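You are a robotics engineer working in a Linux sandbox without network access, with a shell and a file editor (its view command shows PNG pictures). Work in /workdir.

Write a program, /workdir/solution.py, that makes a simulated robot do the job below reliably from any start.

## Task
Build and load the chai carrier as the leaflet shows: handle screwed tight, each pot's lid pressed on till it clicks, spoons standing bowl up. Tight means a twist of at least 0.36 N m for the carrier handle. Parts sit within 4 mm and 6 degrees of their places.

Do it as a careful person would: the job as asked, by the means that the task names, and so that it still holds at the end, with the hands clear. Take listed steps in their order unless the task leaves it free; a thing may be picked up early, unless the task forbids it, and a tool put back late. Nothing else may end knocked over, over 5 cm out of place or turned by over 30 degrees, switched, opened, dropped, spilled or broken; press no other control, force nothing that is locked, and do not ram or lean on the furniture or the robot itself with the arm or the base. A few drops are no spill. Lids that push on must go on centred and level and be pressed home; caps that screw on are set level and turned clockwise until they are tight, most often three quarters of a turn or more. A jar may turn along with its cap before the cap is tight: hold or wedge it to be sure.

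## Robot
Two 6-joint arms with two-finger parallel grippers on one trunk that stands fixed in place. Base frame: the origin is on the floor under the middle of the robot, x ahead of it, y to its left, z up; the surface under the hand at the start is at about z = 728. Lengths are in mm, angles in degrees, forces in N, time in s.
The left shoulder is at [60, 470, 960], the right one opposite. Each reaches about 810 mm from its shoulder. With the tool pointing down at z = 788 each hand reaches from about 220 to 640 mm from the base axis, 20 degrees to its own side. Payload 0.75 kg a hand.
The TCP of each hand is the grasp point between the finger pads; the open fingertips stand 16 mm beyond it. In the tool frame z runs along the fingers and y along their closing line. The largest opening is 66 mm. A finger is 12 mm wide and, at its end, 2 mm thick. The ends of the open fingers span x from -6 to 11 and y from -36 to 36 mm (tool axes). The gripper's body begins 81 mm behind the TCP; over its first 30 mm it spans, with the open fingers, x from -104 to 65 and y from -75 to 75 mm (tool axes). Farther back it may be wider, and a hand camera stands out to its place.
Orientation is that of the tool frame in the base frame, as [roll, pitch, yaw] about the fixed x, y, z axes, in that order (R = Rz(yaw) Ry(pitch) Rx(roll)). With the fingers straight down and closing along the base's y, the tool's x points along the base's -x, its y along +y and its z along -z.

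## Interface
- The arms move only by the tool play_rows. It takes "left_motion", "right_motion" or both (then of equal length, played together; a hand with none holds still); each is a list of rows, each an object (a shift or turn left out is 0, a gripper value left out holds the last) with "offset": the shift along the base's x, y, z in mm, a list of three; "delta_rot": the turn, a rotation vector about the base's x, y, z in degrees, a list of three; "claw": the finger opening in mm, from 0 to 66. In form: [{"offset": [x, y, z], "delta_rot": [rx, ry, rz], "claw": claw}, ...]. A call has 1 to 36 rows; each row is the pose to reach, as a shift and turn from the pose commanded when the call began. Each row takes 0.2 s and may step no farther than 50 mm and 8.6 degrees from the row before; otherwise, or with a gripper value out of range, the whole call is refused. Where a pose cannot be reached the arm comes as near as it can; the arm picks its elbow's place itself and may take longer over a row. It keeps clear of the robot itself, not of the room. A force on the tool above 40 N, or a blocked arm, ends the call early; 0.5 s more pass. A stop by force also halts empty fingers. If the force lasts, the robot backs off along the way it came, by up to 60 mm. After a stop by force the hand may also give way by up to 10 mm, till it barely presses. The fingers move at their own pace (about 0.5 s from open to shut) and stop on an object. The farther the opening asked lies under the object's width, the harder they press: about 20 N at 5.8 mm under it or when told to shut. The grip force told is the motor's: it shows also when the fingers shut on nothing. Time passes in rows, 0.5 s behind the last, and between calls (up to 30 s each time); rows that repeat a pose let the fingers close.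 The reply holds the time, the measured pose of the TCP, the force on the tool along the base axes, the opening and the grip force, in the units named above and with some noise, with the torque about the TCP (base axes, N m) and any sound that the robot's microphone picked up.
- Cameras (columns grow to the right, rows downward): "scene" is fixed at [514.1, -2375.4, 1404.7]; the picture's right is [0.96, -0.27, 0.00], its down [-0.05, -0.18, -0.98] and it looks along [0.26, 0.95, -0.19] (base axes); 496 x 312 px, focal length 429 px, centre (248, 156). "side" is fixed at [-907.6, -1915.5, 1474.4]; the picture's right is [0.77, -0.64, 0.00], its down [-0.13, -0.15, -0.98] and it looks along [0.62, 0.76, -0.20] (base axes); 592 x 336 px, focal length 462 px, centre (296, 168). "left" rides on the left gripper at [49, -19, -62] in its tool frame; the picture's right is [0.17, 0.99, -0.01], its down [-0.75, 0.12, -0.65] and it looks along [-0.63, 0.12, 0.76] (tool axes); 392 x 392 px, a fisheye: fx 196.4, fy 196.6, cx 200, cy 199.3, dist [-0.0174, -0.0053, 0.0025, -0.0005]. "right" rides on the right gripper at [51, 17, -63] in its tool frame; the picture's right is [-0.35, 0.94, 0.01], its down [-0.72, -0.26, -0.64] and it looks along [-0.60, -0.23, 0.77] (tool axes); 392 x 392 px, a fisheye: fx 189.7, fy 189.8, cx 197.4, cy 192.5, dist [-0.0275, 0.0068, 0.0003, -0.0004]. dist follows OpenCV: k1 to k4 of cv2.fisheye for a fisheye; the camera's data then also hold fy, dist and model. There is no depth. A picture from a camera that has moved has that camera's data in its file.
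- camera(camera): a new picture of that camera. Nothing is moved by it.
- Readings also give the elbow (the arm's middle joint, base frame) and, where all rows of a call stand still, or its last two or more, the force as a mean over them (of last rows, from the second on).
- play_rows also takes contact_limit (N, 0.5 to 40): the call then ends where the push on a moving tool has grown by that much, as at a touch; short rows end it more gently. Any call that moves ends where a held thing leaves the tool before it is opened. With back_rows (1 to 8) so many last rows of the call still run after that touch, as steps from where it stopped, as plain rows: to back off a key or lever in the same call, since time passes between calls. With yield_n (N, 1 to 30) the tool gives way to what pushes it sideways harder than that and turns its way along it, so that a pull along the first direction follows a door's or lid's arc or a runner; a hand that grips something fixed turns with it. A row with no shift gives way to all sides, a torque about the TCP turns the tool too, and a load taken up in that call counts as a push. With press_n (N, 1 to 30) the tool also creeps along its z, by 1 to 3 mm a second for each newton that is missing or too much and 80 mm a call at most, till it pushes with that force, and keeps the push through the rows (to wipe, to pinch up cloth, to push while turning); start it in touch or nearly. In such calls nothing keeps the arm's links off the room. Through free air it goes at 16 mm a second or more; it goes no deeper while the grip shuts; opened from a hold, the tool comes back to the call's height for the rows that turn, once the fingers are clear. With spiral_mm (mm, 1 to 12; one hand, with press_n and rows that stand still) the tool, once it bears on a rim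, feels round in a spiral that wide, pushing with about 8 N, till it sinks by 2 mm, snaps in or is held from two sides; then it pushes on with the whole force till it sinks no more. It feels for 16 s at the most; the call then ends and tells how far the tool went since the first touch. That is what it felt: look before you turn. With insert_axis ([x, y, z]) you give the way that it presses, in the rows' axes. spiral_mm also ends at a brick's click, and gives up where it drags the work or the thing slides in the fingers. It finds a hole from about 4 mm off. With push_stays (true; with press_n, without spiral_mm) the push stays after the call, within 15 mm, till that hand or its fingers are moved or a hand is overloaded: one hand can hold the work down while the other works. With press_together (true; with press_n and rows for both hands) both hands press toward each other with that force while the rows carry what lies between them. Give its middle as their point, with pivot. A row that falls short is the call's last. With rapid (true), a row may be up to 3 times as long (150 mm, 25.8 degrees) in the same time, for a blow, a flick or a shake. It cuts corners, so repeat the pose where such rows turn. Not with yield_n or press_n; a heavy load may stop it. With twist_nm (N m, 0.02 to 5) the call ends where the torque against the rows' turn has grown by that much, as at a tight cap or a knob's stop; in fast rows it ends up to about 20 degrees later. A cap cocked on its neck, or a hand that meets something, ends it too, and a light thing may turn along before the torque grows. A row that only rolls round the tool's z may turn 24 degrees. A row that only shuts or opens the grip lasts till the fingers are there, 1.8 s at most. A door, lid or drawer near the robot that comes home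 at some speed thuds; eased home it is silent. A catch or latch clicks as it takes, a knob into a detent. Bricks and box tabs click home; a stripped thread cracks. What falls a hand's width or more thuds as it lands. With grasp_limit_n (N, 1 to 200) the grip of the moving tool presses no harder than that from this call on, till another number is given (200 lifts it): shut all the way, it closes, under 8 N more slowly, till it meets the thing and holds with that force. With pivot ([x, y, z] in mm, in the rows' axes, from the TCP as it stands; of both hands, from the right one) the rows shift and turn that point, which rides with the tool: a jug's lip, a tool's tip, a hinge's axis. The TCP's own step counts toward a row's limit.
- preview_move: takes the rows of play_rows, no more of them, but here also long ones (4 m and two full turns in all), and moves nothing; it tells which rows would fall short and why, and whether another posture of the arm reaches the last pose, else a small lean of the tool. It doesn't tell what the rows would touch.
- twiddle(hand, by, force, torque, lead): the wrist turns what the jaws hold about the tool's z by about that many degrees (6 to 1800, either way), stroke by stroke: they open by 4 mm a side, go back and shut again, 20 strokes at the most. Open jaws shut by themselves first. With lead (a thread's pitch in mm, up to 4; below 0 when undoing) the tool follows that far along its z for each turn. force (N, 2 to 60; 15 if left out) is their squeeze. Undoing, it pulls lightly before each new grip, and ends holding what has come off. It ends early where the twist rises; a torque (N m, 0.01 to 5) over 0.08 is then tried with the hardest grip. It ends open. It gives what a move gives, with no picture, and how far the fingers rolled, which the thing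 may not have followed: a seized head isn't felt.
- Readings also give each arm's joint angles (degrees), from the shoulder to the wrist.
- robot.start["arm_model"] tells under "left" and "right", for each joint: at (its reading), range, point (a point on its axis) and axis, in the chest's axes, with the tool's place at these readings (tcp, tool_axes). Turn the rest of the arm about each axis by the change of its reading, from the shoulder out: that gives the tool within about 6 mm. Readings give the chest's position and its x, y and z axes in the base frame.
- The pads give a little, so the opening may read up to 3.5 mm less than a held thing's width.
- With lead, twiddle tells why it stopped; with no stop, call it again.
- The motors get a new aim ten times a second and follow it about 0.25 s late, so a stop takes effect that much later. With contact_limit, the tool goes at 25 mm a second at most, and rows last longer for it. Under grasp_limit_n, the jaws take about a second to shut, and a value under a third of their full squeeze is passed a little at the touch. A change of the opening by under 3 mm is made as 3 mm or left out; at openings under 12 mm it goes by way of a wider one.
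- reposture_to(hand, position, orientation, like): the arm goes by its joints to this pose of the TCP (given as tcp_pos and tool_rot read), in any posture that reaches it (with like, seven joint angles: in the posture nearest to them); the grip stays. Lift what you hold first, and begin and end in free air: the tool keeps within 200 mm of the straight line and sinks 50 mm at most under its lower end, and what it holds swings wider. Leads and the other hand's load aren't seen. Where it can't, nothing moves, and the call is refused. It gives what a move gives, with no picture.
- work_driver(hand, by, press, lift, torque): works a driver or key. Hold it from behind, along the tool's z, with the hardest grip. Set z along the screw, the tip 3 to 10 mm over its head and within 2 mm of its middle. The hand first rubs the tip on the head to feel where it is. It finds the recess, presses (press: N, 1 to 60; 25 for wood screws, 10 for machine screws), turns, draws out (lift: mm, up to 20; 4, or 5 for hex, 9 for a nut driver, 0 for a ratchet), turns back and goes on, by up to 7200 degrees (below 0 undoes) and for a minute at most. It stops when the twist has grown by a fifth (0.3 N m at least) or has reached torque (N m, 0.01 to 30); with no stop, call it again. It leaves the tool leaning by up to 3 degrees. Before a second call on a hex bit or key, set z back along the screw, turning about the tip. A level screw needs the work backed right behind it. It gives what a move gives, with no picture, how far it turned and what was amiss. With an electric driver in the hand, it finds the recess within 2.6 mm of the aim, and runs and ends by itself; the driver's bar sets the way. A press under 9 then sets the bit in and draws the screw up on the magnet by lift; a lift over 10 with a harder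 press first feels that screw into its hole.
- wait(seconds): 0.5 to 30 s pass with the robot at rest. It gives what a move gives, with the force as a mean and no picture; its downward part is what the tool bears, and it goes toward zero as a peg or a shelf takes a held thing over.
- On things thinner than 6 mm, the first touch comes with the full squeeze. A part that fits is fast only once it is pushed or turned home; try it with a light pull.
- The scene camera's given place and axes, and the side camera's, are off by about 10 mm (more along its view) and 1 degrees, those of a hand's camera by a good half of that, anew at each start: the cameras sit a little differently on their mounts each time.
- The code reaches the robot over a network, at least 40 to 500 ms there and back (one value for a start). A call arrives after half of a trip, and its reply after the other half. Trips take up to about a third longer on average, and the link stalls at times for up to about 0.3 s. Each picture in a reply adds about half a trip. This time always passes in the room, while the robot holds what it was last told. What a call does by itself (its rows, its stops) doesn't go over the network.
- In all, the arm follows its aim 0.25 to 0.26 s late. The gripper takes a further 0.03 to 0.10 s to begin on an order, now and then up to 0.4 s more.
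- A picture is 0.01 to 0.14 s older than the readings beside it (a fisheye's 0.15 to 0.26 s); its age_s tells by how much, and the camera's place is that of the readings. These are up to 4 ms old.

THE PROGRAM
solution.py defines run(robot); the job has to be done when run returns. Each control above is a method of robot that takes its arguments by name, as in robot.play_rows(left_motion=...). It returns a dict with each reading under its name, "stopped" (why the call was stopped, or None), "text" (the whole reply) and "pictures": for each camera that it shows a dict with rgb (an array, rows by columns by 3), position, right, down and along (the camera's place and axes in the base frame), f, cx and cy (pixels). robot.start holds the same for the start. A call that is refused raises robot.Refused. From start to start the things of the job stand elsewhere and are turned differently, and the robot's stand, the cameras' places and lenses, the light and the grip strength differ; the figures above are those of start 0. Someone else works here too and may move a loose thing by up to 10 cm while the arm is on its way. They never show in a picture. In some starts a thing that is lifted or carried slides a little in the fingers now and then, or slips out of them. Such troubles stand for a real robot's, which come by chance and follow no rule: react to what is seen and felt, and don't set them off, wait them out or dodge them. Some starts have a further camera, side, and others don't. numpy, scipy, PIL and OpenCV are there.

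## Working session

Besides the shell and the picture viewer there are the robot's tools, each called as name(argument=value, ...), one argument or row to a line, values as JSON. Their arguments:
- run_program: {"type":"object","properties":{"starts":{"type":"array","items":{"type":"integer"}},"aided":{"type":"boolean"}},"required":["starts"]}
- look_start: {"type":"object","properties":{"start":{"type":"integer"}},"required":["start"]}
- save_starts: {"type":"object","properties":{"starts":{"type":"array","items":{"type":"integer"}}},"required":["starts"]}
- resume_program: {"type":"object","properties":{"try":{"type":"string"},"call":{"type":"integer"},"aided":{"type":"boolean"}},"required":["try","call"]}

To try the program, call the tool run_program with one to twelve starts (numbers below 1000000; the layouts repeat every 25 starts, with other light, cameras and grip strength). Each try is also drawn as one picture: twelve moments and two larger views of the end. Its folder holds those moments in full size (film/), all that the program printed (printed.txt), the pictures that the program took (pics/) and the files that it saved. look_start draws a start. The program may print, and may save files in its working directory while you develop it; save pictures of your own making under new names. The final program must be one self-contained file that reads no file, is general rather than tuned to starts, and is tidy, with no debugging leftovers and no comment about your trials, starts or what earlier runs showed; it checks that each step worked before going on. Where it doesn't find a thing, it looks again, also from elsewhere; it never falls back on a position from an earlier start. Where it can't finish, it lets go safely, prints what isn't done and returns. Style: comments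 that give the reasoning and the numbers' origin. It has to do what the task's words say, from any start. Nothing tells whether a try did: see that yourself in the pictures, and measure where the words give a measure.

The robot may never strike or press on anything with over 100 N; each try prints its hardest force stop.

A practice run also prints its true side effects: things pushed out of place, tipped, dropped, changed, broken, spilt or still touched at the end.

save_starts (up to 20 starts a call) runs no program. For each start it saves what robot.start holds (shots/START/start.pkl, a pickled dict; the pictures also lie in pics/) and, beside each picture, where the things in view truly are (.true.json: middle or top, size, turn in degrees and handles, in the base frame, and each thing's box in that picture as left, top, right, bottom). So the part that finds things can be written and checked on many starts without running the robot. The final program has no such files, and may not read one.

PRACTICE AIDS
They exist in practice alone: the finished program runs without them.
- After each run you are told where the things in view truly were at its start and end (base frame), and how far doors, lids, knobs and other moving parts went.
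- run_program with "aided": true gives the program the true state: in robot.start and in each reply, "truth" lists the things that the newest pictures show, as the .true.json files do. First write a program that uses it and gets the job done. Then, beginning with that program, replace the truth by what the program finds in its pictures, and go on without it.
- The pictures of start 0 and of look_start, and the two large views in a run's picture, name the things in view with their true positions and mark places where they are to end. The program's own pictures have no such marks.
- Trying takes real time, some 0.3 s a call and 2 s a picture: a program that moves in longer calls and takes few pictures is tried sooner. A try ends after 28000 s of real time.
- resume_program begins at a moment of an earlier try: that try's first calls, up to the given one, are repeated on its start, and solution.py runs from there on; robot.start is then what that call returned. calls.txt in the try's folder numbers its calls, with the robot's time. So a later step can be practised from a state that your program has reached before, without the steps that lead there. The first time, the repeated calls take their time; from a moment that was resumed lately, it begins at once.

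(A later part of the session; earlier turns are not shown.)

```bash
cd /workdir && ls && wc -l src/* && cat build.sh && cat t.sh && cat p.sh && cat q.sh && free -m
```

```text
build.sh
exp
p.sh
pics
q.sh
runs
shots
solution.py
src
start0
t.sh
tools
view
   128 src/10_geometry.py
   210 src/20_arm.py
   229 src/30_view.py
   176 src/35_shapes.py
   140 src/40_calib.py
   179 src/45_find.py
   202 src/50_room.py
   148 src/55_survey.py
   146 src/60_plan.py
   291 src/70_skills.py
   212 src/80_job.py
    65 src/90_run.py
    86 src/dev.py
  2212 total
#!/bin/bash
# build.sh exp/file.py -> dev build ; build.sh -> final build
cd /workdir
if [ -n "$1" ]; then cat src/[0-9]*.py src/dev.py "$@" > solution.py; else cat src/[0-9]*.py | grep -v '#DEV' > solution.py; fi
python3 -c "exec(open('solution.py').read())"
#!/bin/bash
for d in $(ls -dv /workdir/runs/$1*); do echo "== $(basename $d)"; /workdir/p.sh $(basename $d) 130 | grep -e rouble -e TROUBLE -e MOVED -e "Not done" -e built -e "^real" -e Error -e While -e '^ File' -e 'tight route' -e 'robot says' | grep -v "'snap'" | head -${2:-14}; done
#!/bin/bash
d=/workdir/runs/$1; [ -d $d ] || d=$(ls -d /workdir/runs/$1* | head -1)
cat $d/printed.txt | cut -c1-${2:-220} | grep -v -e '^ *$' -e '[~^]\{3\}' | tr -s ' ' | sed 's,array,,g'
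#!/bin/bash
/workdir/p.sh $1 ${2:-150} | grep -v -e '] at ' -e '] width' -e '] over' -e '] carrier' -e '] twist' -e '] stroke'
               total        used        free      shared  buff/cache   available
Mem:            3984         329        3378          13         504        3654
Swap:              0           0           0
```

```bash
cd /workdir && cat src/10_geometry* src/20_arm*
```

```text
import copy
import functools

import cv2
import numpy as np
from scipy import ndimage
from scipy.linalg import block_diag
from scipy.optimize import least_squares
from scipy.spatial import ConvexHull
from scipy.spatial.distance import cdist
from scipy.spatial.transform import Rotation

# --------------------------------------------------------------------------------------
# Geometry. Poses are 4x4 matrices, lengths mm, angles degrees; all helpers broadcast.
# --------------------------------------------------------------------------------------
X, Y, Z = np.eye(3)


def norm(v):
    return np.linalg.norm(v, axis=-1)


def unit(v):
    return v / (norm(v)[..., None] + 1e-12)


def wrap(angle, period=360.0):
    return (angle + period / 2) % period - period / 2


def bearing(v):
    """Direction of a vector seen from above."""
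    return np.degrees(np.arctan2(v[..., 1], v[..., 0]))


def heading(angle):
    """Level unit vector with that bearing."""
    a = np.radians(angle)
    return np.stack([np.cos(a), np.sin(a), 0 * a], -1)


def shift(v):
    v = np.asarray(v, float)
    pose = np.tile(np.eye(4), v.shape[:-1] + (1, 1))
    pose[..., :3, 3] = v
    return pose


def turn(axis, angle):
    """Turn about the x, y or z axis (0, 1, 2)."""
    a = np.radians(angle)
    i, j = (axis + 1) % 3, (axis + 2) % 3
    pose = np.tile(np.eye(4), np.shape(a) + (1, 1))
    pose[..., i, i] = pose[..., j, j] = np.cos(a)
    pose[..., j, i] = np.sin(a)
    pose[..., i, j] = -np.sin(a)
    return pose


def twist(v):
    """Pose from six numbers: a shift and a rotation vector."""
    pose = shift(v[:3])
    pose[:3, :3] = cv2.Rodrigues(np.radians(np.asarray(v[3:], float)))[0]
    return pose


def untwist(pose):
    return np.r_[pose[:3, 3], Rotation.from_matrix(pose[:3, :3]).as_rotvec(degrees=True)]


def inv(pose):
    return np.linalg.inv(pose)


def origin(pose):
    return pose[..., :3, 3]


def axis_of(pose, index=2):
    return pose[..., :3, index]


def lean(pose):
    """Angle between a pose's z axis and the vertical."""
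    return np.degrees(np.arccos(np.clip(pose[..., 2, 2], -1, 1)))


def apply(pose, points):
    """Points (n, 3) under one pose or under a stack of poses."""
    moved = np.asarray(points, float) @ np.swapaxes(pose[..., :3, :3], -1, -2)
    return moved + (origin(pose) if pose.ndim == 2 else origin(pose)[..., None, :])


def frame(point, z_axis, x_hint):
    """Pose at a point with the given z axis and its x axis as near the hint as can be."""
    z = unit(np.asarray(z_axis, float))
    y = unit(np.cross(z, x_hint))
    pose = shift(point)
    pose[:3, :3] = np.c_[np.cross(y, z), y, z]
    return pose


def between(a, b, part):
    return a @ twist(untwist(inv(a) @ b) * part)


def aimed(point, azimuth, tilt, roll=0.0):
    """Tool pose whose fingers point `tilt` off straight down, toward `azimuth`.
    Without roll the closing line is level and the hand's camera is underneath."""
    return shift(point) @ turn(2, azimuth) @ turn(1, 180.0 - np.asarray(tilt)) @ turn(2, roll)


def slopes_of(function, values, step=0.01):
    """A function's value and its derivatives, the latter along a new last axis."""
    nudged = [function(values + step * row) for row in np.eye(len(values))]
    here = function(values)
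    return here, np.stack([(n - here) / step for n in nudged], -1)


def combos(*ranges):
    """Every combination of the ranges' values, as one flat array per range."""
    return [g.ravel().astype(float) for g in np.meshgrid(*ranges, indexing="ij")]


def box(xs, ys, zs):
    return np.c_[tuple(combos(xs, ys, zs))]


# --------------------------------------------------------------------------------------
# The arms.
# --------------------------------------------------------------------------------------
# Link sizes, read off robot.start["arm_model"]: the upper arm is cranked by 60 in 300.
UPPER_ARM = np.array([60.0, 0.0, 300.0])
FOREARM, HAND = 300.0, 199.7
# The wrist reaches 606 from the shoulder; stopping short keeps the elbow clearly bent.
WRIST_REACH = 598.0
# The model's joint ranges, less a margin where the job can spare it. The wrist always stays
# bent one way, since it has to whirl round to pass through straight.
JOINT_LOW = np.array([-150.0, -60.0, 25.0, -168.0, 9.0, -168.0])
JOINT_HIGH = np.array([150.0, 70.0, 165.0, 168.0, 122.0, 168.0])
JOINT_STIFFNESS = np.array([95, 145, 230, 70, 110, 27])  # N m per radian, from pushes on the table
WIDE_OPEN = 66.0


class Trouble(Exception):
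    """A step did not work out; the message says what was seen or felt."""


def forward(shoulder, q):
    """Tool pose for joint angles (..., 6)."""
    q = np.moveaxis(np.asarray(q), -1, 0)
    return (shoulder @ turn(2, q[0]) @ turn(1, q[1]) @ shift(UPPER_ARM) @ turn(1, q[2])
            @ shift(FOREARM * Z) @ turn(2, q[3]) @ turn(1, q[4]) @ turn(2, q[5])
            @ shift(HAND * Z))


def backward(shoulder, pose):
    """Joint angles for tool poses, elbow up, and the wrist's distance from the shoulder."""
    pose = inv(shoulder) @ pose
    wrist = origin(pose) - HAND * axis_of(pose)
    far, upper = norm(wrist), norm(UPPER_ARM)
    crank = np.arctan2(UPPER_ARM[0], UPPER_ARM[2])
    bend = np.arccos(np.clip((far**2 - upper**2 - FOREARM**2) / (2 * upper * FOREARM), -1, 1))
    rise = np.arctan2(FOREARM * np.sin(bend), upper + FOREARM * np.cos(bend))
    q0 = bearing(wrist)
    q1 = np.degrees(np.arctan2(norm(wrist[..., :2]), wrist[..., 2]) - rise - crank)
    q2 = np.degrees(bend + crank)
    m = turn(1, -q1 - q2) @ turn(2, -q0) @ pose
    q5 = np.degrees(np.arctan2(m[..., 2, 1], -m[..., 2, 0]))
    return np.stack([q0, q1, q2, bearing(axis_of(m)), lean(m), q5], -1), far


def trails(q):
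    """Reading minus command of each joint after it has moved down its scale (first row) or
    up it (second row). Measured in free air; the shoulder's share grows as it leans out."""
    out = np.sin(np.radians(q[1]))
    sag = np.array([0, 0.92 + out, 0.42, 0, 0, 0])
    friction = np.array([0.15, 0.92 + 0.52 * out, 0.38, 0.2, 0.26, 0.15])
    return np.array([sag + friction, sag - friction])


class Arm:
    """One arm: turns true poses into rows, and readings into true poses."""

    def __init__(self, robot, side):
        self.robot, self.side = robot, side
        self.sign = 1 if side == "left" else -1
        start = robot.start
        self.nominal = shift(np.add(start["arm_model"][side]["point"][1], start["chest position"]))
        # What calibration corrects: the shoulder's place, the joints' zeros, the camera.
        self.shoulder, self.zeros = self.nominal, np.zeros(6)
        self.heard = ""  # the sounds during this arm's moves
        self.read(start)
        self.told_mount = inv(self.reading) @ told_pose(start["pictures"][side])
        self.mount, self.mount_firmness = self.told_mount, None
        self.extra_trail = np.zeros((2, 6))
        self.guess_command()
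        self.lens_radius = self.grey = None
        # The thing in the fingers, its pose and width there, and the pose it was taken from.
        self.held = self.in_hand = self.held_width = self.taken_from = None

    def read(self, reply):
        self.reply = reply
        self.heard += reply.get("heard") or ""
        self.reading = shift(reply[self.side + "_tcp_pos"])
        self.reading[:3, :3] = Rotation.from_euler(
            "xyz", reply[self.side + "_tool_rot"], degrees=True).as_matrix()
        self.width = reply[self.side + "_gripper_width"]
        # The told joint angles come in tenths of a degree, a millimetre at the hand.
        self.q = backward(self.nominal, self.reading)[0]

    def true_pose(self, q):
        return forward(self.shoulder, q + self.zeros)

    @property
    def pose(self):
        return self.true_pose(self.q)

    def solve(self, pose):
        """Motor angles for true poses, and whether each is within reach."""
        q, far = backward(self.shoulder, pose)
        q = q - self.zeros
        return q, (far < WRIST_REACH) & np.all((q > JOINT_LOW) & (q < JOINT_HIGH), -1)

    def outward(self, point):
        return bearing(point - origin(self.shoulder))

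    def play(self, commands, claw=None, **options):
        """Send commanded poses as rows. Tells why the robot stopped early, if it did."""
        poses = [self.command]
        for pose in commands:  # split what exceeds a row's 50 mm or 8.6 degrees
            last, step = poses[-1], untwist(inv(poses[-1]) @ pose)
            parts = int(max(norm(step[:3]) / 48, norm(step[3:]) / 8.2)) + 1
            poses += [between(last, pose, (i + 1) / parts) for i in range(parts)]
        for first in range(1, len(poses), 20):  # 20 rows turn less than half a turn
            chunk, rows = poses[first:first + 20], []
            for pose in chunk:
                rows.append({"offset": (origin(pose) - origin(self.command)).tolist(),
                             "delta_rot": untwist(pose @ inv(self.command))[3:].tolist()})
                if claw is not None:
                    rows[-1]["claw"] = float(np.clip(claw, 0, WIDE_OPEN))
            self.read(self.robot.play_rows(**{self.side + "_motion": rows}, **options))
            self.command = chunk[-1]
            short = [text for key, text in self.reply.items() if "out of reach" in key]
            if self.reply["stopped"] or short:
                self.guess_command()
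            if self.held and self.width < 0.55 * self.held_width:
                raise Trouble(f"the {self.let_go().name} has slipped out of the fingers")
            if self.reply["stopped"] or short:
                return self.reply["stopped"] or short[0]
        return None

    def let_go(self):
        """Count the held thing as standing on its own from now on."""
        thing, self.held = self.held, None
        thing.pose = self.pose @ self.in_hand
        return thing

    def guess_command(self):
        """Rows count from the commanded pose, which is not told. At the start and after a
        stop it lies about where the arm stands, less its sag."""
        self.command = forward(self.nominal, self.q - trails(self.q).mean(0))
        self.command_known = False
        self.sense = np.zeros(6)  # the way each joint moved last
        self.effort = 0.0

    def fix_command(self):
        """In free air: make the commanded pose known again by naming it outright."""
        if self.command_known:
            return
        angles = Rotation.from_matrix(self.command[:3, :3]).as_euler("xyz", degrees=True)
        try:
            self.read(self.robot.reposture_to(
                hand=self.side, position=origin(self.command).tolist(), orientation=angles.tolist(),
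                like=list(self.reply[self.side + "_joint angles"])))
        except self.robot.Refused:
            return
        self.command_known = not self.reply["stopped"]

    def aim(self):
        return backward(self.nominal, self.command)[0]

    def follow(self, path, effort=0.0, **options):
        """Go along motor angles, each joint aimed ahead by what it is going to trail, and
        by `effort` more. A joint that need not move keeps its aim; nor is it turned back
        through its whole friction for a trifle."""
        at, aim, aims = self.q.copy(), self.aim() - self.effort, []
        for q in path:
            moves = np.abs(q - at + 0.03 * self.sense) > 0.07
            self.sense[moves] = np.sign(q - at)[moves]
            at[moves] = q[moves]
            aim = np.where(moves, at - np.choose(self.sense > 0, trails(q) + self.extra_trail), aim)
            aims.append(aim + effort)
        self.effort = effort
        # One more row at the end: the arm follows a quarter of a second late.
        return self.play(forward(self.nominal, aims + aims[-1:]), **options)

    def straight(self, goal, start=None, step=25.0):
        """Motor angles along a straight line to a pose, or None where that leaves the reach."""
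        path = [self.q if start is None else start]
        begin = self.true_pose(path[0])
        way = untwist(inv(begin) @ goal)
        count = int(max(norm(way[:3]) / step, norm(way[3:]) / min(step / 2, 6))) + 1
        for i in range(count):
            q, ok = self.solve(begin @ twist(way * (i + 1) / count))
            if not ok or np.abs(q - path[-1]).max() > 30:
                return None
            path.append(q)
        return path[1:]

    def move(self, goal, step=25.0, **options):
        """Straight to a pose, `step` mm to a row."""
        path = self.straight(goal, step=step)
        if path is None:
            raise Trouble(f"the {self.side} arm cannot reach {origin(goal).round()}")
        return self.follow(path, **options)

    def settle(self, goal, within=0.7, tries=5):
        """In free air: repeat a move till the readings say that the hand is there. The
        motors' aims come in steps, so each try lands anew within about 0.6 mm."""
        wanted = self.solve(goal)[0]
        for _ in range(tries):
            miss, asked = origin(self.pose) - origin(goal), wanted - self.q
            if norm(miss[:2]) < within and abs(miss[2]) < within + 1:
                break
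            self.move(goal, step=12.0)
            # Friction differs from place to place: allow for most of what was missed here.
            learnt = 0.5 * np.clip(self.q - wanted, -0.4, 0.4) * np.array([asked < -0.1, asked > 0.1])
            self.extra_trail = np.clip(self.extra_trail + learnt, -0.7, 0.7)

    def grip(self, opening, **options):
        self.play([self.command] * 2, claw=opening, **options)
        return self.width

    def look(self):
        return View(self, self.robot.camera(camera=self.side)["pictures"][self.side])
```

```bash
cd /workdir && cat src/30_view* src/35_shapes*
```

```text
# --------------------------------------------------------------------------------------
# Pictures, and fitting outlines to them.
# --------------------------------------------------------------------------------------
# Fits of the ring plate put the optical axis this far from the told picture centre.
CENTRE_SHIFT = np.array([0.5, 1.0])
# One finger with the jaws shut, in tool axes, as two convex pieces (triangulated from the
# hand cameras): the wedge that ends in the 12 mm tip, and the knuckle behind it.
FINGER_SEEN = [np.vstack([box((8.1, -3.7), (0, 2.6), [16]), box((19, -5), (3.5, 26), [-38])]),
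               np.array([[x, y, z] for y in (3.5, 28) for x, z in
                         ((-5, -38), (19, -38), (24, -44), (24, -52), (17, -75), (-18, -75), (-6, -54))])]
# To the touch it is bulkier: its back runs straight from the tip to its slide on the rail.
FINGER_FELT = [np.vstack(FINGER_SEEN + [box((-31, 25), (3.5, 40), [-76])])]
STEP, RIDGE = 0, 1  # an outline shows as a change of colour, or as a thin bright line


def told_pose(picture):
    pose = shift(picture["position"])
    pose[:3, :3] = Rotation.from_matrix(
        np.c_[picture["right"], picture["down"], picture["along"]]).as_matrix()
    return pose


def sample(image, pixels):
    """Image values at pixel positions (..., 2); zero outside the image."""
    flat = np.float32(pixels).reshape(-1, 2)
    padded = np.pad(flat, ((0, -len(flat) % 1024 or 1024), (0, 0))).reshape(-1, 1024, 2)
    values = cv2.remap(image, padded, None, cv2.INTER_LINEAR)
    return values.reshape(-1, *image.shape[2:])[:len(flat)].reshape(pixels.shape[:-1] + image.shape[2:])


def blur(image, sigma):
    return cv2.GaussianBlur(np.float32(image), (0, 0), sigma)


def finger_pieces(opening, finger=FINGER_FELT):
    return [(piece + opening / 2 * Y) * [1, side, 1] for side in (1, -1) for piece in finger]


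class View:
    """A picture of a hand camera with the place that it was taken from."""

    def __init__(self, arm, picture):
        self.arm, self.rgb, self.opening = arm, np.asarray(picture["rgb"]), arm.width
        self.focal = np.array([picture["f"], picture["fy"]])
        self.centre = np.array([picture["cx"], picture["cy"]]) + CENTRE_SHIFT
        self.bend = np.r_[np.asarray(picture["dist"])[::-1], 1.0]
        self.q = backward(arm.nominal, told_pose(picture) @ inv(arm.told_mount))[0]
        self.place()

    def place(self):
        """Work out the camera's pose, and which pixels show the room and not the hand."""
        self.tool = self.arm.true_pose(self.q)
        self.pose = self.tool @ self.arm.mount
        grid = np.stack(np.meshgrid(*map(np.arange, self.rgb.shape[1::-1])), -1)
        radius = norm(grid - self.centre)
        if self.arm.lens_radius is None:  # beyond the lens's circle the picture is black
            lit = blur(self.rgb.max(2), 1.5) > 30
            self.arm.lens_radius = np.percentile(radius[lit], 99.8) - 5
        ahead = self.rays(grid) @ axis_of(self.tool) > -0.08  # the gripper's body is behind
        self.clear = np.uint8((radius < self.arm.lens_radius) & ahead)
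        for piece in finger_pieces(self.opening, FINGER_SEEN):
            self.clear &= 1 - self.cover(apply(self.tool, piece))

    @property
    def eye(self):
        return origin(self.pose)

    def tone(self):
        """The picture on a scale on which contrast depends little on the light."""
        return np.log(blur(self.rgb, 0.6) + 60)

    def project(self, points):
        p = (points - self.eye) @ self.pose[:3, :3]
        off = norm(p[..., :2]) + 1e-9
        angle = np.arctan2(off, p[..., 2])
        bent = angle * np.polyval(self.bend, np.minimum(angle**2, 2.4))
        return p[..., :2] * (bent / off)[..., None] * self.focal + self.centre

    def rays(self, pixels):
        flat = (pixels - self.centre) / self.focal
        angle = bent = norm(flat) + 1e-9
        for _ in range(4):
            angle = bent / np.polyval(self.bend, np.minimum(angle**2, 2.4))
        local = np.concatenate([flat * (np.sin(angle) / bent)[..., None], np.cos(angle)[..., None]], -1)
        return local @ self.pose[:3, :3].T

    def cover(self, corners, margin=2):
        """Mask of the pixels that a convex body with these corners hides."""
        a, b = np.triu_indices(len(corners), 1)  # straight edges bulge in a fisheye
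        pixels = self.project(np.vstack([corners, (corners[a] + corners[b]) / 2]))
        mask = np.zeros(self.rgb.shape[:2], np.uint8)
        hull = cv2.convexHull(np.int32(pixels.round()))
        cv2.fillConvexPoly(mask, hull, 1)
        return cv2.polylines(mask, [hull], True, 1, 2 * margin) if margin else mask

    def sees(self, points):
        return sample(self.clear, self.project(points)) > 0

    def across(self, points, tangents):
        """Pixels of outline points, and the unit vectors across the outline there."""
        pixels = self.project(points)
        along = unit(self.project(points + 0.1 * tangents) - pixels)
        return pixels, along[..., ::-1] * [-1, 1]

    def find_edges(self, outline, reach):
        """For each outline point the likeliest edge within `reach` steps across it: its
        place, the direction across (per step), a weight from 0 to 1, and whether the point
        is in view. A step is a pixel, but 0.75 mm at least: no model here is finer."""
        pixels, normal = self.across(outline[:, :3], outline[:, 3:6])
        zoom = np.maximum(1, 0.75 * self.focal[0] / norm(outline[:, :3] - self.eye))[:, None]
        normal = normal * zoom
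        steps = np.arange(-reach - 2.5, reach + 2.6, 0.5)
        spots = pixels[:, None] + normal[:, None] * steps[:, None]
        tone, along = self.tone, normal[:, None, ::-1] * [1, -1]
        profile = sum(sample(tone, spots + k * along) for k in (-1, 0, 1)) / 3
        change = norm(profile[:, 5:-3] - profile[:, 3:-5])
        grey = profile.mean(2)
        ridge = grey[:, 4:-4] - np.maximum(grey[:, :-8], grey[:, 8:]) * 0.6 \
            - np.minimum(grey[:, :-8], grey[:, 8:]) * 0.4
        strength = np.where(outline[:, 6:7] == RIDGE, ridge, change)
        steps = steps[4:-4]
        before, here, after = strength[:, :-2], strength[:, 1:-1], strength[:, 2:]
        free = sample(self.clear, spots)[:, 5:-5] > 0
        peak = (here >= before) & (here >= after) & free
        merit = peak * np.sqrt(np.maximum(here, 0)) * np.exp(-0.5 * (steps[1:-1] / reach)**2)
        best = np.arange(len(pixels)), merit.argmax(1)
        curve = before[best] - 2 * here[best] + after[best] - 1e-9
        offset = steps[best[1] + 1] + 0.25 * np.clip((before[best] - after[best]) / curve, -1, 1)
        # Grain alone gives about 0.02; a proper edge gives 0.1 or more.
        weight = peak[best] * np.clip((here[best] - 0.02) / 0.06, 0, 1)
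        visible = free[:, free.shape[1] // 2]
        return pixels + normal * offset[:, None], normal / zoom**2, weight * visible, visible

    def from_above(self, grid, height):
        """The tone and the clear mask as they would lie on a level plane."""
        pixels = self.project(grid + height * Z)
        return sample(self.tone, pixels), sample(self.clear, pixels)


def ring(centre, radius, count, kind=STEP):
    """Outline of a level circle. An outline has a row (point, tangent, kind) per point."""
    out = heading(np.arange(count) * 360 / count)
    return np.c_[centre + radius * out, np.cross(Z, out), np.full(count, kind)]


def edge(a, b, count, kind=STEP):
    a, b = np.asarray(a, float), np.asarray(b, float)
    part = (np.arange(count)[:, None] + 0.5) / count
    return np.c_[a + (b - a) * part, np.tile(unit(b - a), (count, 1)), np.full(count, kind)]


def rectangle(half_x, half_y, height, spacing=8):
    corners = [np.array([i * half_x, j * half_y, height]) for i, j in ((1, 1), (-1, 1), (-1, -1), (1, -1))]
    return np.vstack([edge(a, b, int(norm(b - a) / spacing) + 1)
                      for a, b in zip(corners, corners[1:] + corners[:1])])


def placed(pose, outline):
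    return np.c_[apply(pose, outline[:, :3]), outline[:, 3:6] @ pose[:3, :3].T, outline[:, 6:]]


class Fit:
    """The pose at which a thing's outline lies on the edges in some views.

    outline(eye) gives the outline in the thing's own axes as seen from there. `slack` is
    how far the pose may plausibly be off the guess, along and about the axes of `about`.
    `share` tells how much of the visible outline found an edge within a pixel."""

    def __init__(self, outline, guess, views, slack, reaches=(6, 4, 3, 2, 2), screens=(), about=None):
        offset = np.eye(4) if about is None else inv(about) @ guess
        root = np.array([untwist(n) for n in offset @ NUDGES[1:] @ inv(offset)]) / 0.01 / np.maximum(slack, 0.01)
        prior = root @ root.T
        self.pose = guess
        for reach in reaches:
            slopes, misses, weights, seen = [], [], [], []
            for view in views:
                local = outline(apply(inv(self.pose), view.eye))
                points = placed(self.pose, local)
                found, normal, weight, visible = view.find_edges(points, reach)
                for screen in screens:
                    visible = visible & ~screen.hides(points[:, :3], view.eye)
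                nudged = self.pose @ NUDGES
                miss = ((view.project(apply(nudged, local[:, :3])) - found) * normal).sum(-1)
                slopes.append((miss[1:] - miss[0]).T / 0.01)
                misses.append(miss[0])
                weights.append(weight * visible)
                seen.append(visible)
            slope, miss, weight, seen = map(np.concatenate, (slopes, misses, weights, seen))
            drift, step = untwist(inv(guess) @ self.pose), np.zeros(6)
            for scale in np.array([1, 0.6, 0.4, 0.3, 0.3]) * reach:
                # Neighbouring points err together, so each counts as good to 1 px only.
                trust = weight / (1 + ((miss + slope @ step) / scale)**2)**2
                self.firmness = slope.T @ (slope * trust[:, None])
                step = -np.linalg.solve(self.firmness + prior, slope.T @ (trust * miss) + prior @ drift)
            self.pose = self.pose @ twist(step)
        self.count, self.in_view = int(seen.sum()), seen.mean()
        self.share = float(weight @ (np.abs(miss + slope @ step) < 1)) / max(self.count, 1)
        self.doubt = np.sqrt(np.diag(np.linalg.inv(self.firmness + prior)))


NUDGES = np.array([twist(v) for v in np.vstack([np.zeros(6), 0.01 * np.eye(6)])])


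def level_grid(x_range, y_range, cell):
    xs, ys = np.meshgrid(np.arange(*x_range, cell), np.arange(*y_range, cell), indexing="ij")
    return np.dstack([xs, ys, 0 * xs]).astype(float)


def edge_field(tone, clear, sigma=1.0, floor=0.03):
    """Edge direction at each pixel as (cos, sin) of twice its angle, scaled by a strength
    that saturates at 1, so that dark-on-light and light-on-dark count alike."""
    tone = blur(tone, sigma)
    d0, d1 = np.gradient(tone, axis=(0, 1))
    a, b, c = (d0 * d0).sum(2), (d1 * d1).sum(2), (d0 * d1).sum(2)
    clear = cv2.erode(np.uint8(clear), np.ones((3, 3)))
    return np.float32(np.dstack([a - b, 2 * c]) * (clear / (a + b + floor**2))[..., None])


def circle_score(field, radius):
    """How much of a circle of that radius (cells) about each cell lies on edges along it."""
    span = np.arange(-int(radius) - 3, int(radius) + 4)
    i, j = np.meshgrid(span, span, indexing="ij")
    band = np.exp(-0.5 * (np.hypot(i, j) - radius)**2)
    angle = 2 * np.arctan2(j, i)
    return sum(cv2.filter2D(field[..., k], -1, np.float32(band * wave(angle) / band.sum()),
                            borderType=cv2.BORDER_CONSTANT) for k, wave in enumerate((np.cos, np.sin)))


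# --------------------------------------------------------------------------------------
# The parts. All sizes were measured in close pictures of the hand cameras.
# --------------------------------------------------------------------------------------
def spheres(points, radius):
    return np.c_[points, np.broadcast_to(radius, len(points))]


def rod(a, b, radius, spacing):
    return spheres(np.linspace(a, b, int(norm(np.subtract(b, a)) / spacing) + 2), radius)


@functools.lru_cache(maxsize=200)
def hull_faces(corners):
    return np.unique(ConvexHull(np.reshape(corners, (-1, 3))).equations.round(4), axis=0)


def faces_of(piece):
    return hull_faces(tuple(piece.ravel().tolist()))


def lathe(*sections):
    """Cones on the z axis from (bottom, top, radius) or (bottom, top, radius, top radius)."""
    return [(s[0] * Z, s[1] * Z, s[2], s[-1]) for s in sections]


class Shape:
    """A solid of cones, boxes and ovals in its own axes, with z = 0 at its foot. It gives
    its outline for the cameras, convex pieces for when it is carried, and spheres for when
    it is in the way."""

    def __init__(self, cones=(), boxes=(), ovals=(), lines=(), spacing=4.0, see_through=False):
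        self.cones, self.ovals, self.spacing, self.see_through = cones, ovals, spacing, see_through
        self.pieces, lines, balls = [], list(lines), []
        ends = [(*point, radius) for a, b, ra, rb in cones for point, radius in ((a, ra), (b, rb))]
        for a, b, ra, rb in cones:
            rims = [(frame(point, b - a, Y), radius) for point, radius in ((a, ra), (b, rb))]
            self.pieces.append(np.vstack([placed(at, ring(0, r, 14))[:, :3] for at, r in rims]))
            for at, r in rims:
                balls += [spheres(placed(at, ring(0, k * r, int(k * r * 0.7) + 3))[:, :3], 0.3) for k in (1, 0.6)]
                if not see_through and ends.count((*origin(at), r)) == 1:  # not a smooth joint
                    lines.append(placed(at, ring(0, r, int(5 * r / spacing) + 6)))
            part = np.linspace(0, 1, int(norm(b - a) / 8) + 3)[1:-1]
            balls.append(spheres(a + np.outer(part, b - a), np.minimum(
                ra + part * (rb - ra), np.minimum(part, 1 - part) * norm(b - a))))
        for xs, ys, zs in boxes:
            corners = box(xs, ys, zs)
            self.pieces.append(corners)
            lines += [edge(a, b, int(norm(b - a) / spacing / 2) + 1)
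                      for i, a in enumerate(corners) for b in corners[:i] if np.sum(a != b) == 1]
            balls.append(spheres(box(*[np.linspace(hi, lo, int((hi - lo) / spacing / 2.7) + 1)
                                       for lo, hi in (xs, ys, zs)]), 0.3))
        for centre, radii in ovals:
            self.pieces.append(centre + radii * unit(box(*[(-1, 0, 1)] * 3)))
            balls.append(spheres(self.pieces[-1], 0.5))
        self.lines, self.spheres = np.vstack(lines), np.vstack(balls)
        self.faces = [faces_of(piece) for piece in self.pieces]
        self.corners = np.vstack(self.pieces)
        self.middle = (self.corners.min(0) + self.corners.max(0)) / 2
        self.size = norm(self.corners - self.middle).max()

    def outline(self, eye):
        """The edges and contours that can be seen from a point."""
        lines = [self.lines]
        for a, b, ra, rb in self.cones:
            at = frame(a, b - a, eye - a)
            away, _, height = apply(inv(at), eye)
            facing = (ra + (rb - ra) * height / norm(b - a)) / away
            if abs(facing) < 0.95:
                for out in heading(np.degrees(np.arccos(facing)) * np.array([1, -1])) @ at[:3, :3].T:
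                    lines.append(edge(a + ra * out, b + rb * out, int(norm(b - a) / self.spacing) + 2))
        for centre, radii in self.ovals:
            circle = placed(frame(0 * Z, (eye - centre) / radii, X + Y + Z), ring(0, 1, 30))
            lines.append(np.c_[centre + circle[:, :3] * radii, unit(circle[:, 3:6] * radii), circle[:, 6]])
        lines = np.vstack(lines)
        return lines[~self.hides(lines[:, :3] + 0.3 * unit(eye - lines[:, :3]), eye, -0.1)]

    def hides(self, points, eye, margin):
        """Which of the points lie behind this solid, grown by a margin."""
        hidden = np.zeros(len(points), bool)
        for faces in [] if self.see_through else self.faces:
            near = points @ faces[:, :3].T + faces[:, 3] - margin
            fall = near - (faces[:, :3] @ eye + faces[:, 3] - margin) + 1e-9
            enters = np.where(fall > 0, near / fall, 0).max(1).clip(0)
            hidden |= enters < np.where(fall < 0, near / fall, 1).min(1).clip(max=1)
        return hidden


# The ring plate and the base have x along their length; the plate has z = 0 on its top.
BIG_HOLES = box((-128, -50, 50, 128), (40, -40), [0])
PIN_HOLES = box((-89, 89), [0], [0])
SPOON_HOLES = box([0], (58, -58), [0])
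HOLE_RADIUS = 25.7
PLATE_OUTLINE = np.vstack([ring(c, HOLE_RADIUS, 28) for c in BIG_HOLES]
                          + [ring(c, 3.9, 8) for c in (*PIN_HOLES, 0 * Z)]
                          + [ring(c, 3.4, 8) for c in SPOON_HOLES] + [rectangle(162.2, 74.2, 0)])
# Heights above the table: the plate's top on its wooden rest, and the parts of the carrier.
PLATE_REST, TRAY_FLOOR, PLATE_SEAT, PIN_TOP, STUD_TOP = 19.0, 4.0, 41.0, 48.0, 56.0
LEANING = turn(0, -20)  # a leaflet
BAR_HEIGHT = 132.5  # the axis of the handle's wooden bar above its socket's mouth


class Perforated(Shape):
    """The ring plate: thin, and things show through its holes."""

    def outline(self, eye):
        return PLATE_OUTLINE

    def hides(self, points, eye, margin):
        crossing = points + (eye - points) * (points[:, 2:] / (points[:, 2:] - eye[2] + 1e-9))
        return ((points[:, 2] * eye[2] < -np.abs(eye[2])) & np.all(np.abs(crossing) < [163, 75, 1], 1)
                & (cdist(crossing, BIG_HOLES).min(1) > HOLE_RADIUS - margin))


SHAPES = {
    "plate": Perforated(boxes=[((-162, 162), (-74, 74), (-3, 0))]),
    "base": Shape(lathe((TRAY_FLOOR, STUD_TOP - 0.5, 3.8))
                  + [(at + a, at + b, ra, rb) for at in PIN_HOLES
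                     for a, b, ra, rb in lathe((TRAY_FLOOR, 38, 7), (38, PIN_TOP, 3))]
                  + [(at + TRAY_FLOOR * Z, at + 19 * Z, 8.5, 8.5) for at in SPOON_HOLES],
                  boxes=[((-165, 165), (-77, 77), (0, 10))]),
    "sleeve": Shape(lathe((0, 34, 11)), lines=[ring(34 * Z, 4.6, 10)], spacing=3),
    "handle": Shape(lathe((0, 20, 12.3), (20, 26, 12.2, 4.5), (26, BAR_HEIGHT - 8, 4.5))
                    + [(x0 * X + BAR_HEIGHT * Z, x1 * X + BAR_HEIGHT * Z, r0, r1)
                       for x0, x1, r0, r1 in ((-40, -14, 7, 9.3), (-14, 14, 9.3, 9.3), (14, 40, 9.3, 7))]),
    "glass": Shape(lathe((0, 85, 21, 28.5)), spacing=9, see_through=True,
                   lines=[ring(85 * Z, 27.7, 44, RIDGE), ring(7 * Z, 20, 16, RIDGE), ring(1 * Z, 20, 20, RIDGE)]),
    "pot": Shape(lathe((0, 70, 24.9)), lines=[ring(70 * Z, 22.9, 30)]),
    "lid": Shape(lathe((0, 11, 28), (11, 22, 6), (22, 27, 8))),
    "spoon": Shape(lathe((0, 86, 2.7)), ovals=[(102 * Z, np.array([12, 3.5, 18]))],
                   lines=[ring(0, 2.7, 40)]),  # its tip is small, but counts much
    # Not parts of the carrier: the plate's rest, and the block that the spoons stand in.
    "rest": Shape(boxes=[((-95, -83), (-69, 69), (0, 16)), ((83, 95), (-69, 69), (0, 16)),
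                         ((-84, 84), (-6, 6), (0, 6))]),
    "block": Shape(boxes=[((-40, 40), (-22, 22), (6, 36)), ((-100, 40), (-30, 30), (0, 6))], spacing=3),
    # Only in the way: the tiffin's bowls, and the leaflets, which lean back over their feet.
    "bowl": Shape(lathe((0, 52, 50)), spacing=6),
    "leaflet": Shape(boxes=[((-206, 206), (0, 3), (0, 300))], spacing=9,
                     lines=[placed(inv(LEANING), edge([x, 0, 1], [x, 150, 1], 16)) for x in (-207, 207)]),
}
BLOCK_HOLES = box((-22, 22), [0], [6])


class Thing:
    """A part with its pose on the table; while an arm holds it, that arm knows the pose."""

    def __init__(self, name, pose):
        self.name, self.kind = name, name.split()[-1]
        self.shape, self.pose = SHAPES[self.kind], pose
        self.seat = None  # once it is fitted: its pose in the axes of the base

    @property
    def middle(self):
        return apply(self.pose, self.shape.middle)

    @property
    def stands_in_hole(self):
        return self.kind == "spoon" and lean(self.pose) < 20

    def spheres(self):
        return spheres(apply(self.pose, self.shape.spheres[:, :3]), self.shape.spheres[:, 3])

    def takes_up(self, point, margin):
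        """Whether it stands on that spot of the table."""
        local = apply(inv(self.pose), np.r_[point[:2], self.middle[2]])
        if self.kind == "base":
            local[2] = TRAY_FLOOR
        return any(np.all(faces[:, :3] @ local + faces[:, 3] < margin) for faces in self.shape.faces)

    def hides(self, points, eye):
        """Which points it hides from the eye."""
        rays = unit(points - eye)
        if norm(np.cross(rays, self.middle - eye)).min() > self.shape.size:
            return np.zeros(len(points), bool)
        return self.shape.hides(apply(inv(self.pose), points), apply(inv(self.pose), eye), 1.0)
```

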